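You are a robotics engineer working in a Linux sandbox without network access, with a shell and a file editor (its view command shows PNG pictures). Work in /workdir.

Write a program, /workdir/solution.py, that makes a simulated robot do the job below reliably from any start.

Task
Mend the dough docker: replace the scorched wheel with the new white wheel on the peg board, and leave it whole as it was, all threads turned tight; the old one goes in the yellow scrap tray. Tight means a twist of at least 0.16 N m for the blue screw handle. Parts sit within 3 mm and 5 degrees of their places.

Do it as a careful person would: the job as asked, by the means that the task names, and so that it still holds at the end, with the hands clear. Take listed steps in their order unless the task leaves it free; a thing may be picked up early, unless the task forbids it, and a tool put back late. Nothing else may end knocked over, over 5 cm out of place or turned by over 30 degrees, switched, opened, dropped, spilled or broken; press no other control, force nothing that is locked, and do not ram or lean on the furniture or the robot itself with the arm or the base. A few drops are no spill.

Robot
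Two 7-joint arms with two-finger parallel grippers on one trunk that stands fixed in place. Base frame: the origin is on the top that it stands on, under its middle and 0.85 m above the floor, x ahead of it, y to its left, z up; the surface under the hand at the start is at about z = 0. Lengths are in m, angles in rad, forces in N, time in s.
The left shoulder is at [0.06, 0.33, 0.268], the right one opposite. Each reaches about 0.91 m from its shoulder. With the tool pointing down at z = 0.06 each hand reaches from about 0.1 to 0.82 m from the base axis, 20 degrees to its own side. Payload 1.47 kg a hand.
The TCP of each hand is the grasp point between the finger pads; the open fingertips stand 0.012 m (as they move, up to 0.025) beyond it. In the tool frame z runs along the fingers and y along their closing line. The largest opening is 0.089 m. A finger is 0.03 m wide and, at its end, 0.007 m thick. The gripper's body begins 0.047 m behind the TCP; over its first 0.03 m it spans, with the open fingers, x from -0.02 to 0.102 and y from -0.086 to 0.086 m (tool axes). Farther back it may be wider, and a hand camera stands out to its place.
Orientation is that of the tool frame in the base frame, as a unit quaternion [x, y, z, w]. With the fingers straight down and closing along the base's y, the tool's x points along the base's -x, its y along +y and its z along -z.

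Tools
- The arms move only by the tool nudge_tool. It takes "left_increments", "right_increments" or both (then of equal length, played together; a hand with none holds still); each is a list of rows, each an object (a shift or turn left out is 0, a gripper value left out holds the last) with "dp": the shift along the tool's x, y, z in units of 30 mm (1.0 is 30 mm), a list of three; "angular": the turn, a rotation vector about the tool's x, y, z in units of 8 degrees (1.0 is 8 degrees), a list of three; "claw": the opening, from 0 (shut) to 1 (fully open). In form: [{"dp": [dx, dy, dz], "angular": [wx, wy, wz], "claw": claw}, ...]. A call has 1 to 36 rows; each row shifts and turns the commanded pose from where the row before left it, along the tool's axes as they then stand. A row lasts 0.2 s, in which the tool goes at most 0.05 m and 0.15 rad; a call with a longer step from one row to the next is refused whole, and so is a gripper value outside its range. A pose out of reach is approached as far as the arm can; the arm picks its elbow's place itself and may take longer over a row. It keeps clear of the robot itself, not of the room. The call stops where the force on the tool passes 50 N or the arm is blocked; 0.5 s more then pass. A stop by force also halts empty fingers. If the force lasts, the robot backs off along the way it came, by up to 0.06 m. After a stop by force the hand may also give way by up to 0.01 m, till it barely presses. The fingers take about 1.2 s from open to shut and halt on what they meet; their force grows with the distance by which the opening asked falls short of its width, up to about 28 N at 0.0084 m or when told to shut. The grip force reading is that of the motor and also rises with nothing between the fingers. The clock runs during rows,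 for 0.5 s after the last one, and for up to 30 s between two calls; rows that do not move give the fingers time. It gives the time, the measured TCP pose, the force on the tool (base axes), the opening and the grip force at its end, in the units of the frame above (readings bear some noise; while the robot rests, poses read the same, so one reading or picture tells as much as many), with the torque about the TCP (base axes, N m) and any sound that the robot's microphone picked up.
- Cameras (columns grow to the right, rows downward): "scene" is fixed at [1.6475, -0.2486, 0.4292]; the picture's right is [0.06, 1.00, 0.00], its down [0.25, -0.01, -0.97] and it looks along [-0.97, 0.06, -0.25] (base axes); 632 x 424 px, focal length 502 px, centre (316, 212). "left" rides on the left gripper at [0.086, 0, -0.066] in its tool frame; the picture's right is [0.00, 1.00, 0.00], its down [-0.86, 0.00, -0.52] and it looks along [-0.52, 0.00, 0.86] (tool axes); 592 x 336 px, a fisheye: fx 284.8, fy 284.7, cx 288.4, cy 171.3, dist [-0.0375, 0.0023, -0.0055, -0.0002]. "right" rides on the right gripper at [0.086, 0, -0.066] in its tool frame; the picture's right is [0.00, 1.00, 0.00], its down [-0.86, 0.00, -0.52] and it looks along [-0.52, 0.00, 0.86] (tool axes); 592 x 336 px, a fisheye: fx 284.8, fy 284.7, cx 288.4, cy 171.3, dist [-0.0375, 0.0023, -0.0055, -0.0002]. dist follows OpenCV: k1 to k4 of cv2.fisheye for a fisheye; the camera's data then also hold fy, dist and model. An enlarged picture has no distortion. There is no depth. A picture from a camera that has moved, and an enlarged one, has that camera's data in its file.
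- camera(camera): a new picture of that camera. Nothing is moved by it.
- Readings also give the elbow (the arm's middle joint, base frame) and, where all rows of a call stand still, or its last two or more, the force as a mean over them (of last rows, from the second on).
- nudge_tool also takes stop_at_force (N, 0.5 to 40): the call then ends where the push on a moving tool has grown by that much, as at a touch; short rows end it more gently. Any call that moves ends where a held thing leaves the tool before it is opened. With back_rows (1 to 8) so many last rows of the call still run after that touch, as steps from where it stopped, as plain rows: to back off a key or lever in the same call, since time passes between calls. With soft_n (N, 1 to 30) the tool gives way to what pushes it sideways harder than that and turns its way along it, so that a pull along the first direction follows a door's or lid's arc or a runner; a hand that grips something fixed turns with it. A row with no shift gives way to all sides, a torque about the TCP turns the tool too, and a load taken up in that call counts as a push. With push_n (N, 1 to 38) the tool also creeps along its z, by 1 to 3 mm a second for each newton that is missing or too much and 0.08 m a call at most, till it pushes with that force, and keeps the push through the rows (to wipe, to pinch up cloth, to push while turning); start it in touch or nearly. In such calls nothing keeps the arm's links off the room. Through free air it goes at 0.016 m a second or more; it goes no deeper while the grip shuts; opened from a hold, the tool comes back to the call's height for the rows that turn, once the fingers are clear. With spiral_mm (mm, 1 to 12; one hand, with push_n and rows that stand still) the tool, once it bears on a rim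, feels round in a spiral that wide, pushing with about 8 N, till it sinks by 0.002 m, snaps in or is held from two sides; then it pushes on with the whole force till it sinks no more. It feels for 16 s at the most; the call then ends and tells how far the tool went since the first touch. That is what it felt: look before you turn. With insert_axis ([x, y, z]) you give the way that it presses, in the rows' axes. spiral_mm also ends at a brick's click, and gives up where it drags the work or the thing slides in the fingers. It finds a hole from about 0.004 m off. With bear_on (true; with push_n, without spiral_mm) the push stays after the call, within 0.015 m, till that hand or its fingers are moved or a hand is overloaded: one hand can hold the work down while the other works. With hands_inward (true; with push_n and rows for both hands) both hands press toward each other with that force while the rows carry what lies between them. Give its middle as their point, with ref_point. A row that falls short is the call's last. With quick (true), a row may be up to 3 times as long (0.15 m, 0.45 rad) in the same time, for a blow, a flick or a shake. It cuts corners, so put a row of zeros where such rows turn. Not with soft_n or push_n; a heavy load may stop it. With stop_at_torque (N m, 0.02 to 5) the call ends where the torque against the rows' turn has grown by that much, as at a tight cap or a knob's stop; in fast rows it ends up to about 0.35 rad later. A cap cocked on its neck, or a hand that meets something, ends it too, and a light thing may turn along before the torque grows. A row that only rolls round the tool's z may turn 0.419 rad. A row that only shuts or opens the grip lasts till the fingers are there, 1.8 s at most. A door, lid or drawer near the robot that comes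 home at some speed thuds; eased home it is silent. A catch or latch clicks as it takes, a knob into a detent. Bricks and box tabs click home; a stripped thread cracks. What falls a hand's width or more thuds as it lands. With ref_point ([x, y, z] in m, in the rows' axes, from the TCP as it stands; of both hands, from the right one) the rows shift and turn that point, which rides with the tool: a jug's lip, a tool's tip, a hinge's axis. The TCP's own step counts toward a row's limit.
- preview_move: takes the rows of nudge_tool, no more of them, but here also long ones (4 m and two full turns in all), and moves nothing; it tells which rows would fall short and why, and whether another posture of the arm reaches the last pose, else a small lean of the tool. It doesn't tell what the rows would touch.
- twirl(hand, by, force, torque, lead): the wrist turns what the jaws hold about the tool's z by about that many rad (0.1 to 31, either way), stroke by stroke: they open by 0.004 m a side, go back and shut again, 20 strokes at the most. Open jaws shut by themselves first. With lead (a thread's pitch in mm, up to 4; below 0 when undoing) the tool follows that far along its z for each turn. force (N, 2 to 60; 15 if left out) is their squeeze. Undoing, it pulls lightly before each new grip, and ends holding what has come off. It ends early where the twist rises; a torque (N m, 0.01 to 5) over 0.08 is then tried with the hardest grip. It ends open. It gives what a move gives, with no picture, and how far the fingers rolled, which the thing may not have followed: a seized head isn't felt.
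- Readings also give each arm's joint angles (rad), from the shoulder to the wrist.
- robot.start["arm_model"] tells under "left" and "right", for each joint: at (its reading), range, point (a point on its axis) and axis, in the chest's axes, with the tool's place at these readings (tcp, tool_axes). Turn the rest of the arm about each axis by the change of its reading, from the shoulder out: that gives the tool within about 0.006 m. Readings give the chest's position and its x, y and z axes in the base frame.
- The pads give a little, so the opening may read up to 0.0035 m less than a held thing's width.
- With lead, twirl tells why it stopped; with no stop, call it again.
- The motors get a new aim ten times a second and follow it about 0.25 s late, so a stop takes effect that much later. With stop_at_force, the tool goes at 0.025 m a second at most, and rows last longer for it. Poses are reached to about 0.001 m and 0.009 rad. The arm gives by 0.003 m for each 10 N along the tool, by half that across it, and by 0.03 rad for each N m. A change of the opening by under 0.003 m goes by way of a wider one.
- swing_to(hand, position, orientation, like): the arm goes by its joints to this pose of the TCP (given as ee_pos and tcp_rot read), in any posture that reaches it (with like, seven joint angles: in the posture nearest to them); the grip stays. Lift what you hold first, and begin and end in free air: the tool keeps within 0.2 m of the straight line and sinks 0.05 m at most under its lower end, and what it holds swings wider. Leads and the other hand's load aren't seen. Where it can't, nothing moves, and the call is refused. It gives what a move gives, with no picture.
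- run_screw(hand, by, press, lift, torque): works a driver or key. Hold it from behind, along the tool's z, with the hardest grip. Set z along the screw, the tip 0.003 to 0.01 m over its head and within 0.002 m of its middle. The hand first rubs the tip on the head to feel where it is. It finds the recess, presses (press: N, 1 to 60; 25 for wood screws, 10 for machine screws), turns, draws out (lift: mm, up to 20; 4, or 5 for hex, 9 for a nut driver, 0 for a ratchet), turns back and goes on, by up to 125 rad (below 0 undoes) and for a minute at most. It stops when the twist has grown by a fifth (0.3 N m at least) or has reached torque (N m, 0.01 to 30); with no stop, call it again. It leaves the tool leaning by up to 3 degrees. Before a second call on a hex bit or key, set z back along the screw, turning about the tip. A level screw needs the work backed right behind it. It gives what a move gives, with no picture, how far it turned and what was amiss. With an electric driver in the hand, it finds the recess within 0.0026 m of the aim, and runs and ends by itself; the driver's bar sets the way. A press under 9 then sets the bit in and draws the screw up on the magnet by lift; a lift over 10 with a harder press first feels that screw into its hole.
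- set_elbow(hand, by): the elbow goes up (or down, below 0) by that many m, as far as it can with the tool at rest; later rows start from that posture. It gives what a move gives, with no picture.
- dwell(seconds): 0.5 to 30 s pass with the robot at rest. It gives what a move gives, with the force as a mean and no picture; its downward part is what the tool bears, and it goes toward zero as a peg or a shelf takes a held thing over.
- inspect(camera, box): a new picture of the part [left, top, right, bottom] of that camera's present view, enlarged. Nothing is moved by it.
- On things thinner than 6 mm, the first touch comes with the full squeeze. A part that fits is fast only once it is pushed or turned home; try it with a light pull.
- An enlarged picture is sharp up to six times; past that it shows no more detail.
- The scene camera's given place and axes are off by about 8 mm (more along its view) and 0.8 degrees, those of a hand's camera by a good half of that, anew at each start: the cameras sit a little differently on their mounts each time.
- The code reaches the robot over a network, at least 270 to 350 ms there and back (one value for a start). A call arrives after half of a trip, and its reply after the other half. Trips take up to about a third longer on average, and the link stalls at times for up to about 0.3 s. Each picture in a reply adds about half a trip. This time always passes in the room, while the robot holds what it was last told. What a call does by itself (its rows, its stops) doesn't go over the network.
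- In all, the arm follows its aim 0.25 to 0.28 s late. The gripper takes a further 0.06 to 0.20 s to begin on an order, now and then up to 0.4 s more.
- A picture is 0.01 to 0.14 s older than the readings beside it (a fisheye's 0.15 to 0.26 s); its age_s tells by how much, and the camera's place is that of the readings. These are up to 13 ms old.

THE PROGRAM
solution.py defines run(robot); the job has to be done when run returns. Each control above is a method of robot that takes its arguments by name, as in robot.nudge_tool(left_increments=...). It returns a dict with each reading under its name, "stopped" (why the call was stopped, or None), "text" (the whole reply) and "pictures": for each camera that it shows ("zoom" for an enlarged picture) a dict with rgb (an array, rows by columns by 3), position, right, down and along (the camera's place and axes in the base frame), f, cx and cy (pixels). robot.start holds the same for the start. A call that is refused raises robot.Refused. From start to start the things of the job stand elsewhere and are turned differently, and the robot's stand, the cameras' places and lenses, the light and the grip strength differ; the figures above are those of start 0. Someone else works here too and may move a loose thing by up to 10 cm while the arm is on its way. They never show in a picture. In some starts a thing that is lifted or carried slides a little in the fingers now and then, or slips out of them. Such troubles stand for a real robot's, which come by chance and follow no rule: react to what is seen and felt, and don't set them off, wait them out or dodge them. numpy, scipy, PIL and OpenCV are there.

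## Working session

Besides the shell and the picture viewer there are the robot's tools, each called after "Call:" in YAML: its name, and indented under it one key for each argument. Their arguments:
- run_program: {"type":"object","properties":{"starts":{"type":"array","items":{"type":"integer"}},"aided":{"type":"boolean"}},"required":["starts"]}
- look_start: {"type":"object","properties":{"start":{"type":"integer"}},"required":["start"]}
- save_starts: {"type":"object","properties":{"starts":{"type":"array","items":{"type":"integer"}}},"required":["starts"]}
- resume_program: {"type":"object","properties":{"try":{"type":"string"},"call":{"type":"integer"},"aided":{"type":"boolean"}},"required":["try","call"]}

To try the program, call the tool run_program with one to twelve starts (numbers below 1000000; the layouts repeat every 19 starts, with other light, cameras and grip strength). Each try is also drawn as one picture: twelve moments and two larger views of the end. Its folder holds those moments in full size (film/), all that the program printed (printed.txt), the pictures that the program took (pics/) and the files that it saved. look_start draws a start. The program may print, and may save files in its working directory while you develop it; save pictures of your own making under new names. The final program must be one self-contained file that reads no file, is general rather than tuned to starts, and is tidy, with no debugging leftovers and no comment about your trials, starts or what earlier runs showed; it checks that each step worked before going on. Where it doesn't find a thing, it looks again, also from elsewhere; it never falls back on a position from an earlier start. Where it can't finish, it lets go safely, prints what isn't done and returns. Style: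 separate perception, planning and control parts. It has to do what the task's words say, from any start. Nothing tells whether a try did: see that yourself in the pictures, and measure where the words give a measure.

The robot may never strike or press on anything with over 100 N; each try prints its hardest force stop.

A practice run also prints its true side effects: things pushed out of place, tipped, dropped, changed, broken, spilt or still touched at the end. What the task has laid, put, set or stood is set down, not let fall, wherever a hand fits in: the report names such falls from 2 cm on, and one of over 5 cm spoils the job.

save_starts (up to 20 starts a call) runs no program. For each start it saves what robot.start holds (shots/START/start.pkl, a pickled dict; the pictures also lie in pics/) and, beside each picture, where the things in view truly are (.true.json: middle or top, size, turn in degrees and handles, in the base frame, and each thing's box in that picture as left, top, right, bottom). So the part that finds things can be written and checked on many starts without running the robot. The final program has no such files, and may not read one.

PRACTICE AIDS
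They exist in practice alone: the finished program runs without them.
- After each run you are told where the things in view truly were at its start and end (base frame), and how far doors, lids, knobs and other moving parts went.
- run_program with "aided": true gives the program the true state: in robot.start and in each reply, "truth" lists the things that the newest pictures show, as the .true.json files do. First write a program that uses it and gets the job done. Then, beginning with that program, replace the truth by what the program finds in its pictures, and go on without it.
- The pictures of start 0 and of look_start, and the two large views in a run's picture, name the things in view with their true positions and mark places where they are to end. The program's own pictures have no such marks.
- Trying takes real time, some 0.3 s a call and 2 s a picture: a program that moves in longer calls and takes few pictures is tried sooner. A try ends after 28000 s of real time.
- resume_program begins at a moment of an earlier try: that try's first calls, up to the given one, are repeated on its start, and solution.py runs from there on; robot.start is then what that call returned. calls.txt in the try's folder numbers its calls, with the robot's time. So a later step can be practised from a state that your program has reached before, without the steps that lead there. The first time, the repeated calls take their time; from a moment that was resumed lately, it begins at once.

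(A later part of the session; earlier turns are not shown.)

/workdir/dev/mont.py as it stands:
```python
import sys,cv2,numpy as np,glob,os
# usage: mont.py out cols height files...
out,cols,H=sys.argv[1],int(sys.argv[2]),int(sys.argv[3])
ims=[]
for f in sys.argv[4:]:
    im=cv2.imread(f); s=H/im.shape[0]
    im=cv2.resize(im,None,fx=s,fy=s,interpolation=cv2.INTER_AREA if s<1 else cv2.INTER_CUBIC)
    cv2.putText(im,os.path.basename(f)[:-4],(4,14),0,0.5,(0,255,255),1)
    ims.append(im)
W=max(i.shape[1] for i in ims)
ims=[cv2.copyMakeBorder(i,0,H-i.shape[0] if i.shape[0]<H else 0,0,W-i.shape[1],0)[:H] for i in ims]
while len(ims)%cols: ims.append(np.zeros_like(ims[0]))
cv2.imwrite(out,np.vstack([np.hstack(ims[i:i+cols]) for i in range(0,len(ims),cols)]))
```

Call:
resume_program:
  try: "003_start13"
  call: 18
  aided: true

```text
start 13: the program ran to its end; ended at 193 s after 16 calls; force stops 0; side effects: docker handle is still touched; picture: runs/005_start13/film.png
truly, at the start (base frame, m): white wheel middle [0.537, -0.014, 0.105], turned 135.0 degrees; red spacer middle [0.537, -0.014, 0.118], turned 135.0 degrees; white wheel middle [0.537, -0.014, 0.131], turned 135.0 degrees; red spacer middle [0.537, -0.014, 0.144], turned 135.0 degrees; white wheel middle [0.537, -0.014, 0.157], turned 135.0 degrees; red spacer middle [0.537, -0.014, 0.169], turned 135.0 degrees; white wheel middle [0.366, 0.027, 0.027], turned 152.0 degrees; red spacer middle [0.537, -0.014, 0.195], turned 135.0 degrees; white wheel middle [0.537, -0.014, 0.208], turned 135.0 degrees; steel collar middle [0.537, -0.014, 0.221], turned 135.0 degrees; blue screw handle middle [0.537, -0.014, 0.267], turned 135.0 degrees; scorched wheel middle [0.537, -0.014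, 0.182], turned 135.0 degrees; docker scrap top [0.672, -0.163, 0.004], turned 135.0 degrees
truly, at the end (base frame, m): white wheel middle [0.537, -0.014, 0.105], turned 138.0 degrees; red spacer middle [0.537, -0.014, 0.118], turned 138.0 degrees; white wheel middle [0.537, -0.014, 0.131], turned 138.0 degrees; red spacer middle [0.537, -0.014, 0.144], turned 138.0 degrees; white wheel middle [0.537, -0.014, 0.157], turned 138.0 degrees; red spacer middle [0.537, -0.014, 0.169], turned 138.0 degrees; white wheel middle [0.366, 0.027, 0.027], turned 152.0 degrees; red spacer middle [0.537, -0.014, 0.195], turned 138.0 degrees; white wheel middle [0.537, -0.014, 0.208], turned 138.0 degrees; steel collar middle [0.537, -0.014, 0.221], turned 138.0 degrees; blue screw handle middle [0.537, -0.014, 0.303], turned -46.0 degrees; scorched wheel middle [0.537, -0.014, 0.182], turned 138.0 degrees; docker scrap top [0.672, -0.163, 0.004], turned 135.0 degrees; docker spindle middle [0.537, -0.014, 0.128], turned 138.0 degrees; peg board middle [0.366, 0.027, 0.015], turned 152.0 degrees; yellow scrap tray middle [0.672, -0.163, 0.013], turned 135.0 degrees
   [nudge_tool real 20.4 sim 1.6 total real 152]
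clock: 178.9 | left_ee_pos: [0.5369, -0.0136, 0.2934] | left_tcp_rot: [0.39, 0.921, 0.0, 0.0] | left_contact_force: [0.7, 0.4, 0.1] | left_torque: [0.03, 0.03, -0.01] | left_gripper_width: 0.0258 | left_finger_force: 10.9 | left_joint angles: [0.728, 0.398, -0.138, 1.337, 0.052, 1.41, 2.934] | left joints allow a turn about the tool's z of: [6.283, -0.175] | stopped in row 4 (left hand): the force on the tool changed by as much as was asked; the commanded pose now lies on the row's line, as far along as the tool got
   [nudge_tool real 14.0 sim 4.3 total real 166]
clock: 183.2 | left_ee_pos: [0.5377, -0.0145, 0.2936] | left_tcp_rot: [-0.121, 0.993, -0.001, 0.001] | left_contact_force: [-0.2, 0.2, -0.2] | left_torque: [0.02, -0.01, 0.0] | left_gripper_width: 0.0417 | left_finger_force: 0.1 | left_joint angles: [0.202, 0.45, 0.578, 1.328, -0.243, 1.429, -2.131] | left joints allow a turn about the tool's z of: [1.047, -5.411]
[{'name': 'blue screw handle', 'centre': [0.537, -0.014, 0.274], 'size': [0.03, 0.026, 0.074], 'yaw': 14.0, 'tilt': 0, 'foot_top_z': [0.237, 0.311]}]
   [nudge_tool real 39.2 sim 4.1 total real 205]
clock: 187.3 | left_ee_pos: [0.5369, -0.0139, 0.2943] | left_tcp_rot: [0.388, 0.922, -0.001, 0.002] | left_contact_force: [-0.6, 0.2, 0.8] | left_torque: [-0.02, 0.02, -0.02] | left_gripper_width: 0.0259 | left_finger_force: 13.1 | left_joint angles: [0.733, 0.396, -0.145, 1.337, 0.056, 1.408, 2.936] | left joints allow a turn about the tool's z of: [6.283, -0.175]
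   [nudge_tool real 19.7 sim 1.6 total real 225]
clock: 188.9 | left_ee_pos: [0.5372, -0.0138, 0.2982] | left_tcp_rot: [0.39, 0.921, -0.001, 0.002] | left_contact_force: [1.2, 0.1, 0.1] | left_torque: [0.0, 0.01, 0.02] | left_gripper_width: 0.0259 | left_finger_force: 13.5 | left_joint angles: [0.731, 0.398, -0.143, 1.323, 0.056, 1.421, 2.932] | left joints allow a turn about the tool's z of: [6.283, -0.175]
off
   [inspect real 5.0 sim 0.0 total real 230]
   [nudge_tool real 11.2 sim 2.4 total real 241]
move left [ 0.5372 -0.0138  0.3232] -> [ 0.5373 -0.0136  0.3232] err mm [ 0.1  0.2 -0. ] rot [-0.      0.      0.0018] f [ 0.5  0.3 -0.2] w 0.0259 None
   [inspect real 1.7 sim 0.0 total real 243]
[{'name': 'blue screw handle', 'centre': [0.537, -0.014, 0.303], 'size': [0.03, 0.026, 0.074], 'yaw': -46.0, 'tilt': 0, 'foot_top_z': [0.266, 0.34]}]
   [camera real 3.1 sim 0.0 total real 246]
   [inspect real 2.3 sim 0.0 total real 248]
```

```bash
cd /workdir; d=$(ls -d runs/* | tail -1); cat $d/printed.txt | cut -c1-420; ls $d/pics | grep png
```

```text
Mon Dec 21 18:44:59 2026
   [camera real 0.9 sim 0.0 total real 1]
yaw 133.9554485175163
   [nudge_tool real 1.5 sim 1.6 total real 2]
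move left [ 0.5372 -0.014   0.291 ] -> [ 0.5377 -0.0138  0.2908] err mm [ 0.5  0.2 -0.2] rot [ 0.0018 -0.0008 -0.0001] f [ 0.2 -0.2  0.1] w 0.0405 None
   [nudge_tool real 2.8 sim 2.1 total real 5]
clock: 162.9 | left_ee_pos: [0.5377, -0.0143, 0.2909] | left_tcp_rot: [-0.121, 0.993, 0.002, 0.002] | left_contact_force: [0.4, -0.7, -0.4] | left_torque: [0.0, -0.01, 0.05] | left_gripper_width: 0.0405 | left_finger_force: 0.0 | left_joint angles: [0.192, 0.456, 0.595, 1.332, -0.257, 1.429, -2.124] | left joints allow a turn about the tool's z of: [1.047, -5.411]
   [nudge_tool real 36.3 sim 4.1 total real 42]
clock: 167.0 | left_ee_pos: [0.5372, -0.0143, 0.2916] | left_tcp_rot: [0.389, 0.921, 0.001, 0.001] | left_contact_force: [0.3, 0.4, 0.3] | left_torque: [0.03, 0.02, -0.01] | left_gripper_width: 0.026 | left_finger_force: 11.1 | left_joint angles: [0.723, 0.398, -0.131, 1.339, 0.051, 1.405, 2.936] | left joints allow a turn about the tool's z of: [6.283, -0.175]
   [nudge_tool real 21.3 sim 1.7 total real 63]
clock: 168.7 | left_ee_pos: [0.5371, -0.0143, 0.2916] | left_tcp_rot: [0.39, 0.921, 0.001, 0.001] | left_contact_force: [0.0, -0.4, -0.8] | left_torque: [0.01, 0.08, -0.04] | left_gripper_width: 0.026 | left_finger_force: 10.5 | left_joint angles: [0.723, 0.398, -0.129, 1.34, 0.051, 1.405, 2.936] | left joints allow a turn about the tool's z of: [6.283, -0.175] | stopped in row 4 (left hand): the force on the tool ch
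   [nudge_tool real 17.9 sim 4.3 total real 81]
clock: 173.0 | left_ee_pos: [0.537, -0.0137, 0.2927] | left_tcp_rot: [-0.122, 0.993, 0.001, 0.002] | left_contact_force: [0.3, 0.0, -0.3] | left_torque: [0.05, 0.0, -0.01] | left_gripper_width: 0.0411 | left_finger_force: 0.0 | left_joint angles: [0.199, 0.452, 0.585, 1.33, -0.25, 1.431, -2.124] | left joints allow a turn about the tool's z of: [1.047, -5.411]
[{'name': 'blue screw handle', 'centre': [0.537, -0.014, 0.273], 'size': [0.03, 0.026, 0.074], 'yaw': 74.0, 'tilt': 0, 'foot_top_z': [0.236, 0.31]}]
   [nudge_tool real 51.0 sim 4.3 total real 132]
clock: 177.3 | left_ee_pos: [0.537, -0.0138, 0.2934] | left_tcp_rot: [0.388, 0.922, 0.001, 0.0] | left_contact_force: [-0.4, 0.8, 0.1] | left_torque: [0.04, 0.02, 0.02] | left_gripper_width: 0.0258 | left_finger_force: 10.8 | left_joint angles: [0.73, 0.398, -0.14, 1.335, 0.052, 1.41, 2.936] | left joints allow a turn about the tool's z of: [6.283, -0.175]
   [nudge_tool real 20.4 sim 1.6 total real 152]
clock: 178.9 | left_ee_pos: [0.5369, -0.0136, 0.2934] | left_tcp_rot: [0.39, 0.921, 0.0, 0.0] | left_contact_force: [0.7, 0.4, 0.1] | left_torque: [0.03, 0.03, -0.01] | left_gripper_width: 0.0258 | left_finger_force: 10.9 | left_joint angles: [0.728, 0.398, -0.138, 1.337, 0.052, 1.41, 2.934] | left joints allow a turn about the tool's z of: [6.283, -0.175] | stopped in row 4 (left hand): the force on the tool changed
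   [nudge_tool real 14.0 sim 4.3 total real 166]
clock: 183.2 | left_ee_pos: [0.5377, -0.0145, 0.2936] | left_tcp_rot: [-0.121, 0.993, -0.001, 0.001] | left_contact_force: [-0.2, 0.2, -0.2] | left_torque: [0.02, -0.01, 0.0] | left_gripper_width: 0.0417 | left_finger_force: 0.1 | left_joint angles: [0.202, 0.45, 0.578, 1.328, -0.243, 1.429, -2.131] | left joints allow a turn about the tool's z of: [1.047, -5.411]
[{'name': 'blue screw handle', 'centre': [0.537, -0.014, 0.274], 'size': [0.03, 0.026, 0.074], 'yaw': 14.0, 'tilt': 0, 'foot_top_z': [0.237, 0.311]}]
   [nudge_tool real 39.2 sim 4.1 total real 205]
clock: 187.3 | left_ee_pos: [0.5369, -0.0139, 0.2943] | left_tcp_rot: [0.388, 0.922, -0.001, 0.002] | left_contact_force: [-0.6, 0.2, 0.8] | left_torque: [-0.02, 0.02, -0.02] | left_gripper_width: 0.0259 | left_finger_force: 13.1 | left_joint angles: [0.733, 0.396, -0.145, 1.337, 0.056, 1.408, 2.936] | left joints allow a turn about the tool's z of: [6.283, -0.175]
   [nudge_tool real 19.7 sim 1.6 total real 225]
clock: 188.9 | left_ee_pos: [0.5372, -0.0138, 0.2982] | left_tcp_rot: [0.39, 0.921, -0.001, 0.002] | left_contact_force: [1.2, 0.1, 0.1] | left_torque: [0.0, 0.01, 0.02] | left_gripper_width: 0.0259 | left_finger_force: 13.5 | left_joint angles: [0.731, 0.398, -0.143, 1.323, 0.056, 1.421, 2.932] | left joints allow a turn about the tool's z of: [6.283, -0.175]
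off
   [inspect real 5.0 sim 0.0 total real 230]
   [nudge_tool real 11.2 sim 2.4 total real 241]
move left [ 0.5372 -0.0138  0.3232] -> [ 0.5373 -0.0136  0.3232] err mm [ 0.1  0.2 -0. ] rot [-0.      0.      0.0018] f [ 0.5  0.3 -0.2] w 0.0259 None
   [inspect real 1.7 sim 0.0 total real 243]
[{'name': 'blue screw handle', 'centre': [0.537, -0.014, 0.303], 'size': [0.03, 0.026, 0.074], 'yaw': -46.0, 'tilt': 0, 'foot_top_z': [0.266, 0.34]}]
   [camera real 3.1 sim 0.0 total real 246]
   [inspect real 2.3 sim 0.0 total real 248]
027_scene.png
041_zoom.png
043_zoom.png
044_left.png
045_zoom.png
```

```bash
cd /workdir; d=runs/005_start13/pics; python3 dev/mont.py tmp/a.png 2 500 $d/041_zoom.png $d/043_zoom.png $d/044_left.png $d/045_zoom.png; cat runs/005_start13/calls.txt | tail -17
```

```text
18 159.2 s twirl
19 159.6 s camera
20 160.8 s nudge_tool
21 162.9 s nudge_tool
22 167.0 s nudge_tool
23 168.7 s nudge_tool
24 173.0 s nudge_tool
25 177.3 s nudge_tool
26 178.9 s nudge_tool
27 183.2 s nudge_tool
28 187.3 s nudge_tool
29 188.9 s nudge_tool
30 189.3 s inspect
31 191.3 s nudge_tool
32 191.7 s inspect
33 192.3 s camera
34 192.8 s inspect
```

View /workdir/tmp/a.png

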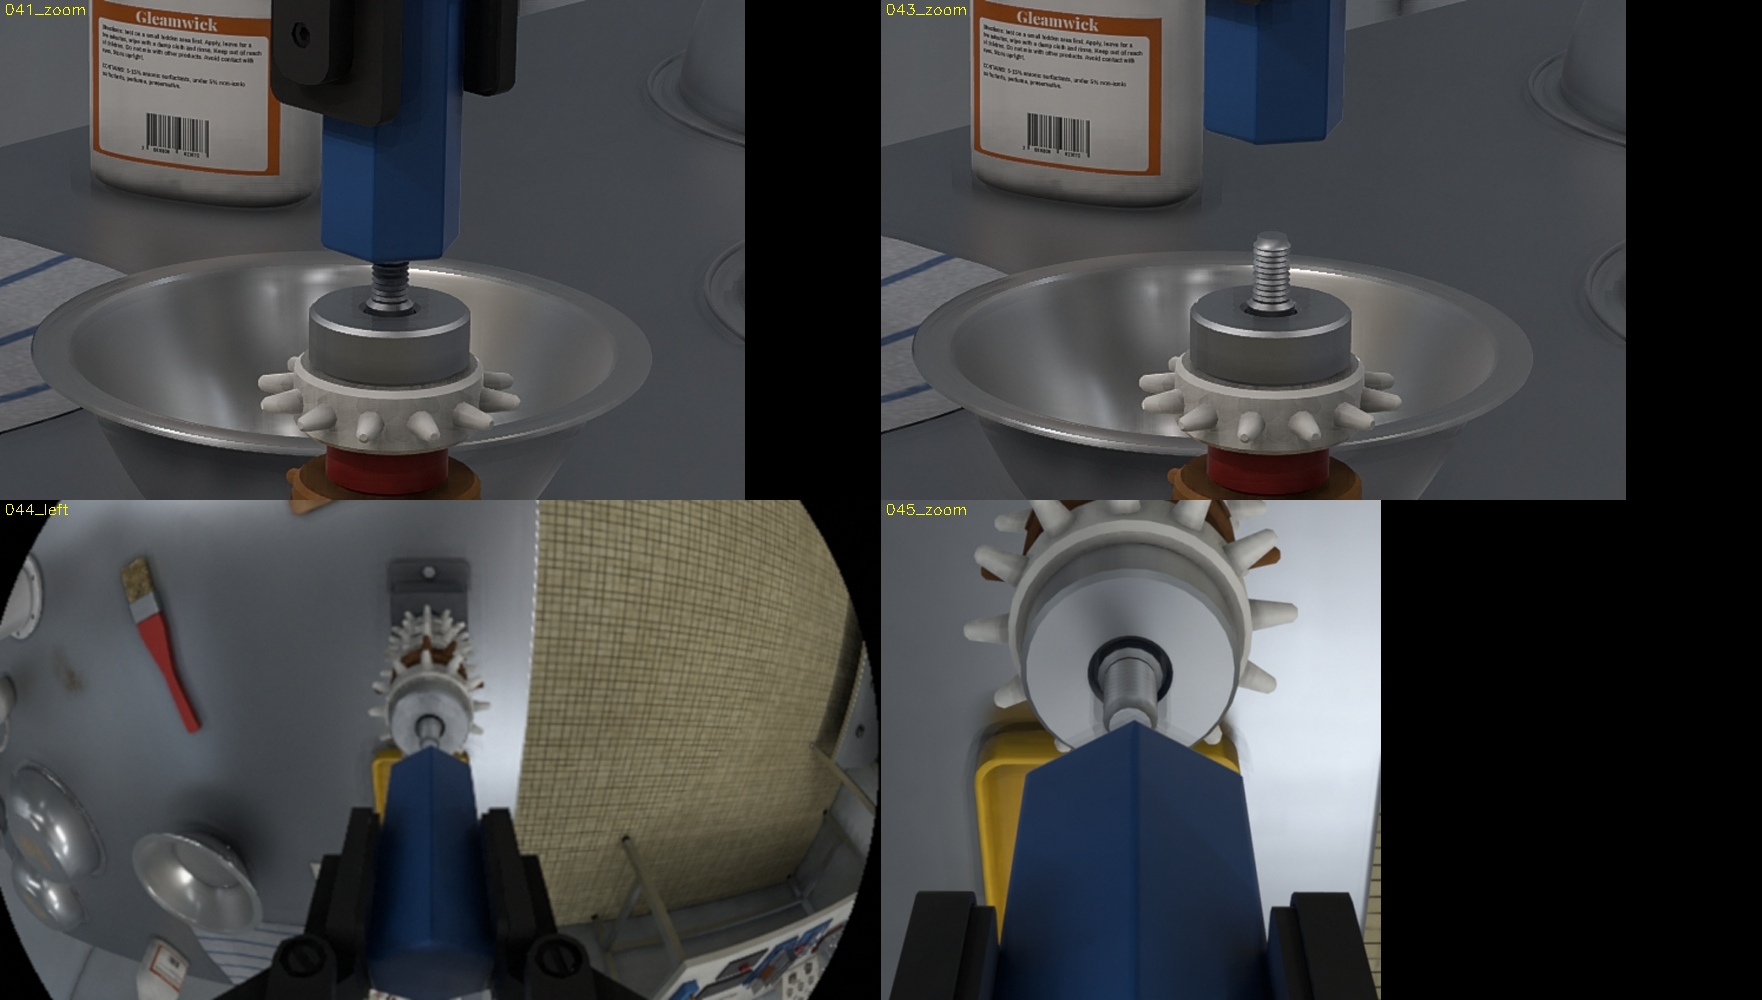

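```bash
cd /workdir; cat > dev/ctl0.py <<'E'
import math, time, json, pickle
import numpy as np, cv2
from scipy.spatial.transform import Rotation as Rot
D = math.radians
def tool_axes(yaw, pitch=0.0):
    return (Rot.from_euler('z', yaw) * Rot.from_euler('y', math.pi - pitch)).as_matrix()
def project(pic, P):
    d = np.atleast_2d(P) - pic['position']
    x, y, z = d @ pic['right'], d @ pic['down'], d @ pic['along']
    if pic.get('model') == 'fisheye':
        r = np.hypot(x, y) + 1e-12; th = np.arctan2(r, z); k = pic['dist']
        td = th*(1+k[0]*th**2+k[1]*th**4+k[2]*th**6+k[3]*th**8)
        return np.stack([pic['cx']+pic['f']*td*x/r, pic['cy']+pic['fy']*td*y/r], -1)
    return np.stack([pic['cx']+pic['f']*x/z, pic['cy']+pic['f']*y/z], -1)
LOG = []
class Timed:
    def __init__(s, robot):
        s._r = robot; s.start = robot.start; s.Refused = robot.Refused; s.t0 = time.time(); s.clock = robot.start.get('clock', 0); s.n = 0
        s.last = robot.start
    def __getattr__(s, name):
        def call(**k):
            t = time.time(); r = getattr(s._r, name)(**k); s.n += 1
            c = r.get('clock', s.clock)
            s.info = f'[{s.n} {name} real {time.time()-t:.1f} sim {c-s.clock:.1f} tot {time.time()-s.t0:.0f}]'; s.clock = c
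            if 'clock' in r: s.last = r
            return r
        return call
class Arm:
    def __init__(s, robot, name, yaw=0.0, pitch=0.0):
        s.robot, s.name = robot, name
        s.take(robot.start); s.cp = s.p.copy(); s.yaw = yaw; s.pitch = pitch
    def take(s, r):
        s.r = r
        s.p = np.array(r[s.name+'_ee_pos']); s.R = Rot.from_quat(r[s.name+'_tcp_rot']).as_matrix()
        s.w = r[s.name+'_gripper_width']; s.f = np.array(r[s.name+'_contact_force']); s.q = r[s.name+'_joint angles']
        return r
    def rows(s, p, yaw=None, pitch=None, step=0.045, claw=None):
        yaw = s.yaw if yaw is None else yaw; pitch = s.pitch if pitch is None else pitch
        p = np.array(p, float); dist = np.linalg.norm(p-s.cp)
        only_roll = abs(pitch) < 1e-6 and abs(s.pitch) < 1e-6 and dist < 0.004
        n = max(1, math.ceil(dist/step), math.ceil(math.hypot(yaw-s.yaw, pitch-s.pitch)/(0.41 if only_roll else 0.145)))
        Rs = [tool_axes(s.yaw+(yaw-s.yaw)*i/n, s.pitch+(pitch-s.pitch)*i/n) for i in range(n+1)]
        out = []
        for a, b in zip(Rs, Rs[1:]):
            row = dict(dp=np.round(a.T @ (p-s.cp)/n/0.03, 7).tolist(), angular=np.round(Rot.from_matrix(a.T@b).as_rotvec()/D(8), 7).tolist())
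            if claw is not None: row['claw'] = float(np.clip(claw/0.089, 0, 1))
            out.append(row)
        s.cp, s.yaw, s.pitch = p, yaw, pitch
        return out
    def claw(s, w):
        return [dict(claw=float(np.clip(w/0.089, 0, 1)))]
    def run(s, rows, tag='', **k):
        for i in range(0, len(rows), 36):
            r = s.take(s.robot.nudge_tool(**{s.name+'_increments': rows[i:i+36]}, **k))
            if r['stopped']: break
        rv = Rot.from_matrix(s.R @ tool_axes(s.yaw, s.pitch).T).as_rotvec()
        print(s.robot.info, tag, s.name, s.p, 'err', np.round((s.p-s.cp)*1e3,1), np.round(np.degrees(rv),1), 'f', s.f, 'tq', r[s.name+'_torque'], 'w', s.w, r[s.name+'_finger_force'], 'q', s.q[3], s.q[6], r['stopped'] or '', [l for l in r['text'].split('\n') if not l.startswith(('left','right','chest','clock','stopped'))] or '')
        return r
    def move(s, p, yaw=None, pitch=None, step=0.045, claw=None, tag='', **k):
        return s.run(s.rows(p, yaw, pitch, step, claw), tag, **k)
    def snap(s, tag, pts=None, full=None):
        if pts is None:
            r = s.robot.camera(camera=s.name); pic = r['pictures'][s.name]; s.full = pic
        else:
            uv = project(s.full, pts); lo, hi = uv.min(0), uv.max(0); c = (lo+hi)/2; h = max(28, (hi-lo).max()/2+12)
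            box = [max(0,c[0]-h), max(0,c[1]-h), min(592,c[0]+h), min(336,c[1]+h)]
            r = s.robot.inspect(camera=s.name, box=[int(b) for b in box]); pic = r['pictures']['zoom']
        LOG.append(dict(tag=tag, arm=s.name, pic=pic, p=s.p.copy(), R=s.R.copy(), yaw=s.yaw, pitch=s.pitch, w=s.w, truth=r.get('truth')))
        return r
def cyl(c, r, z0, z1):
    a = np.linspace(0, 2*np.pi, 12, endpoint=False)
    return np.array([[c[0]+r*math.cos(t), c[1]+r*math.sin(t), z] for t in a for z in (z0, z1)])
def save():
    pickle.dump(LOG, open('log.pkl','wb'))
E
cat > dev/e3.py <<'E'
def run(robot):
    print(time.ctime())
    robot = Timed(robot)
    tr = robot.start['truth']
    h = np.array([t for t in tr if t['name']=='blue screw handle'][0]['centre'])
    nw = np.array([t for t in tr if t['name']=='white wheel' and t['centre'][2]<0.05][0]['centre'])
    tray = np.array([t for t in tr if t['name']=='docker scrap'][0]['top'])
    L, Rr = Arm(robot,'left'), Arm(robot,'right')
    for c,p in robot.start['pictures'].items(): LOG.append(dict(tag='start',arm=c,pic=p,truth=tr))
    try:
        Rr.move([0.22,-0.36,0.42], D(-30))
        L.move([0.33,0.06,0.43], D(20), D(-22)); L.snap('overview')
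        hp = cyl(h,0.017,0.23,0.304)
        for i,(yaw,back,z) in enumerate([(45,0.0,0.345),(135,0.0,0.345),(225,0.0,0.345),(285,0.05,0.37)]):
            if i==3: L.move([h[0],h[1],0.345], D(yaw), 0)
            L.move([h[0]-back*math.cos(D(yaw)),h[1]-back*math.sin(D(yaw)),z], D(yaw), 0)
            L.snap('calib_full'); L.snap('calib', hp)
        L.move([h[0]-0.03,h[1]+0.03,0.36]); L.move([h[0]-0.03,h[1]+0.03,0.36], D(45))
        L.move([nw[0],nw[1],0.36], D(20))
        L.move([nw[0],nw[1],0.14]); L.snap('peg_full'); L.snap('peg', cyl(nw,0.035,0.02,0.034))
        L.move([nw[0],nw[1],0.36]); L.move([0.22,0.36,0.42], D(30))
        hd = math.atan2(h[1]+0.33,h[0]-0.06)
        for yaw,pitch,back,z in [(hd-D(25),D(20),0.13,0.36),(hd-D(25),D(20),0.06,0.33)]:
            Rr.move([h[0]-back*math.cos(yaw),h[1]-back*math.sin(yaw),z], yaw, pitch)
            Rr.snap('calib_full'); Rr.snap('calib', hp)
        Rr.move([tray[0]-0.07,tray[1]-0.02,0.33], D(-10), D(15)); Rr.snap('tray_full')
        Rr.move([tray[0]-0.02,tray[1],0.15], D(-10), D(15), step=0.03); Rr.snap('tray_near')
        r = robot.camera(camera='scene'); LOG.append(dict(tag='scene',arm='scene',pic=r['pictures']['scene'],truth=r['truth']))
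        print(robot.preview_move(right_increments=Rr.rows([tray[0],tray[1],0.03], D(-10), D(0),step=1))['text'])
    finally:
        save()
    print(time.ctime())
E
cat dev/ctl0.py dev/e3.py > solution.py
```

```text
(no output)
```

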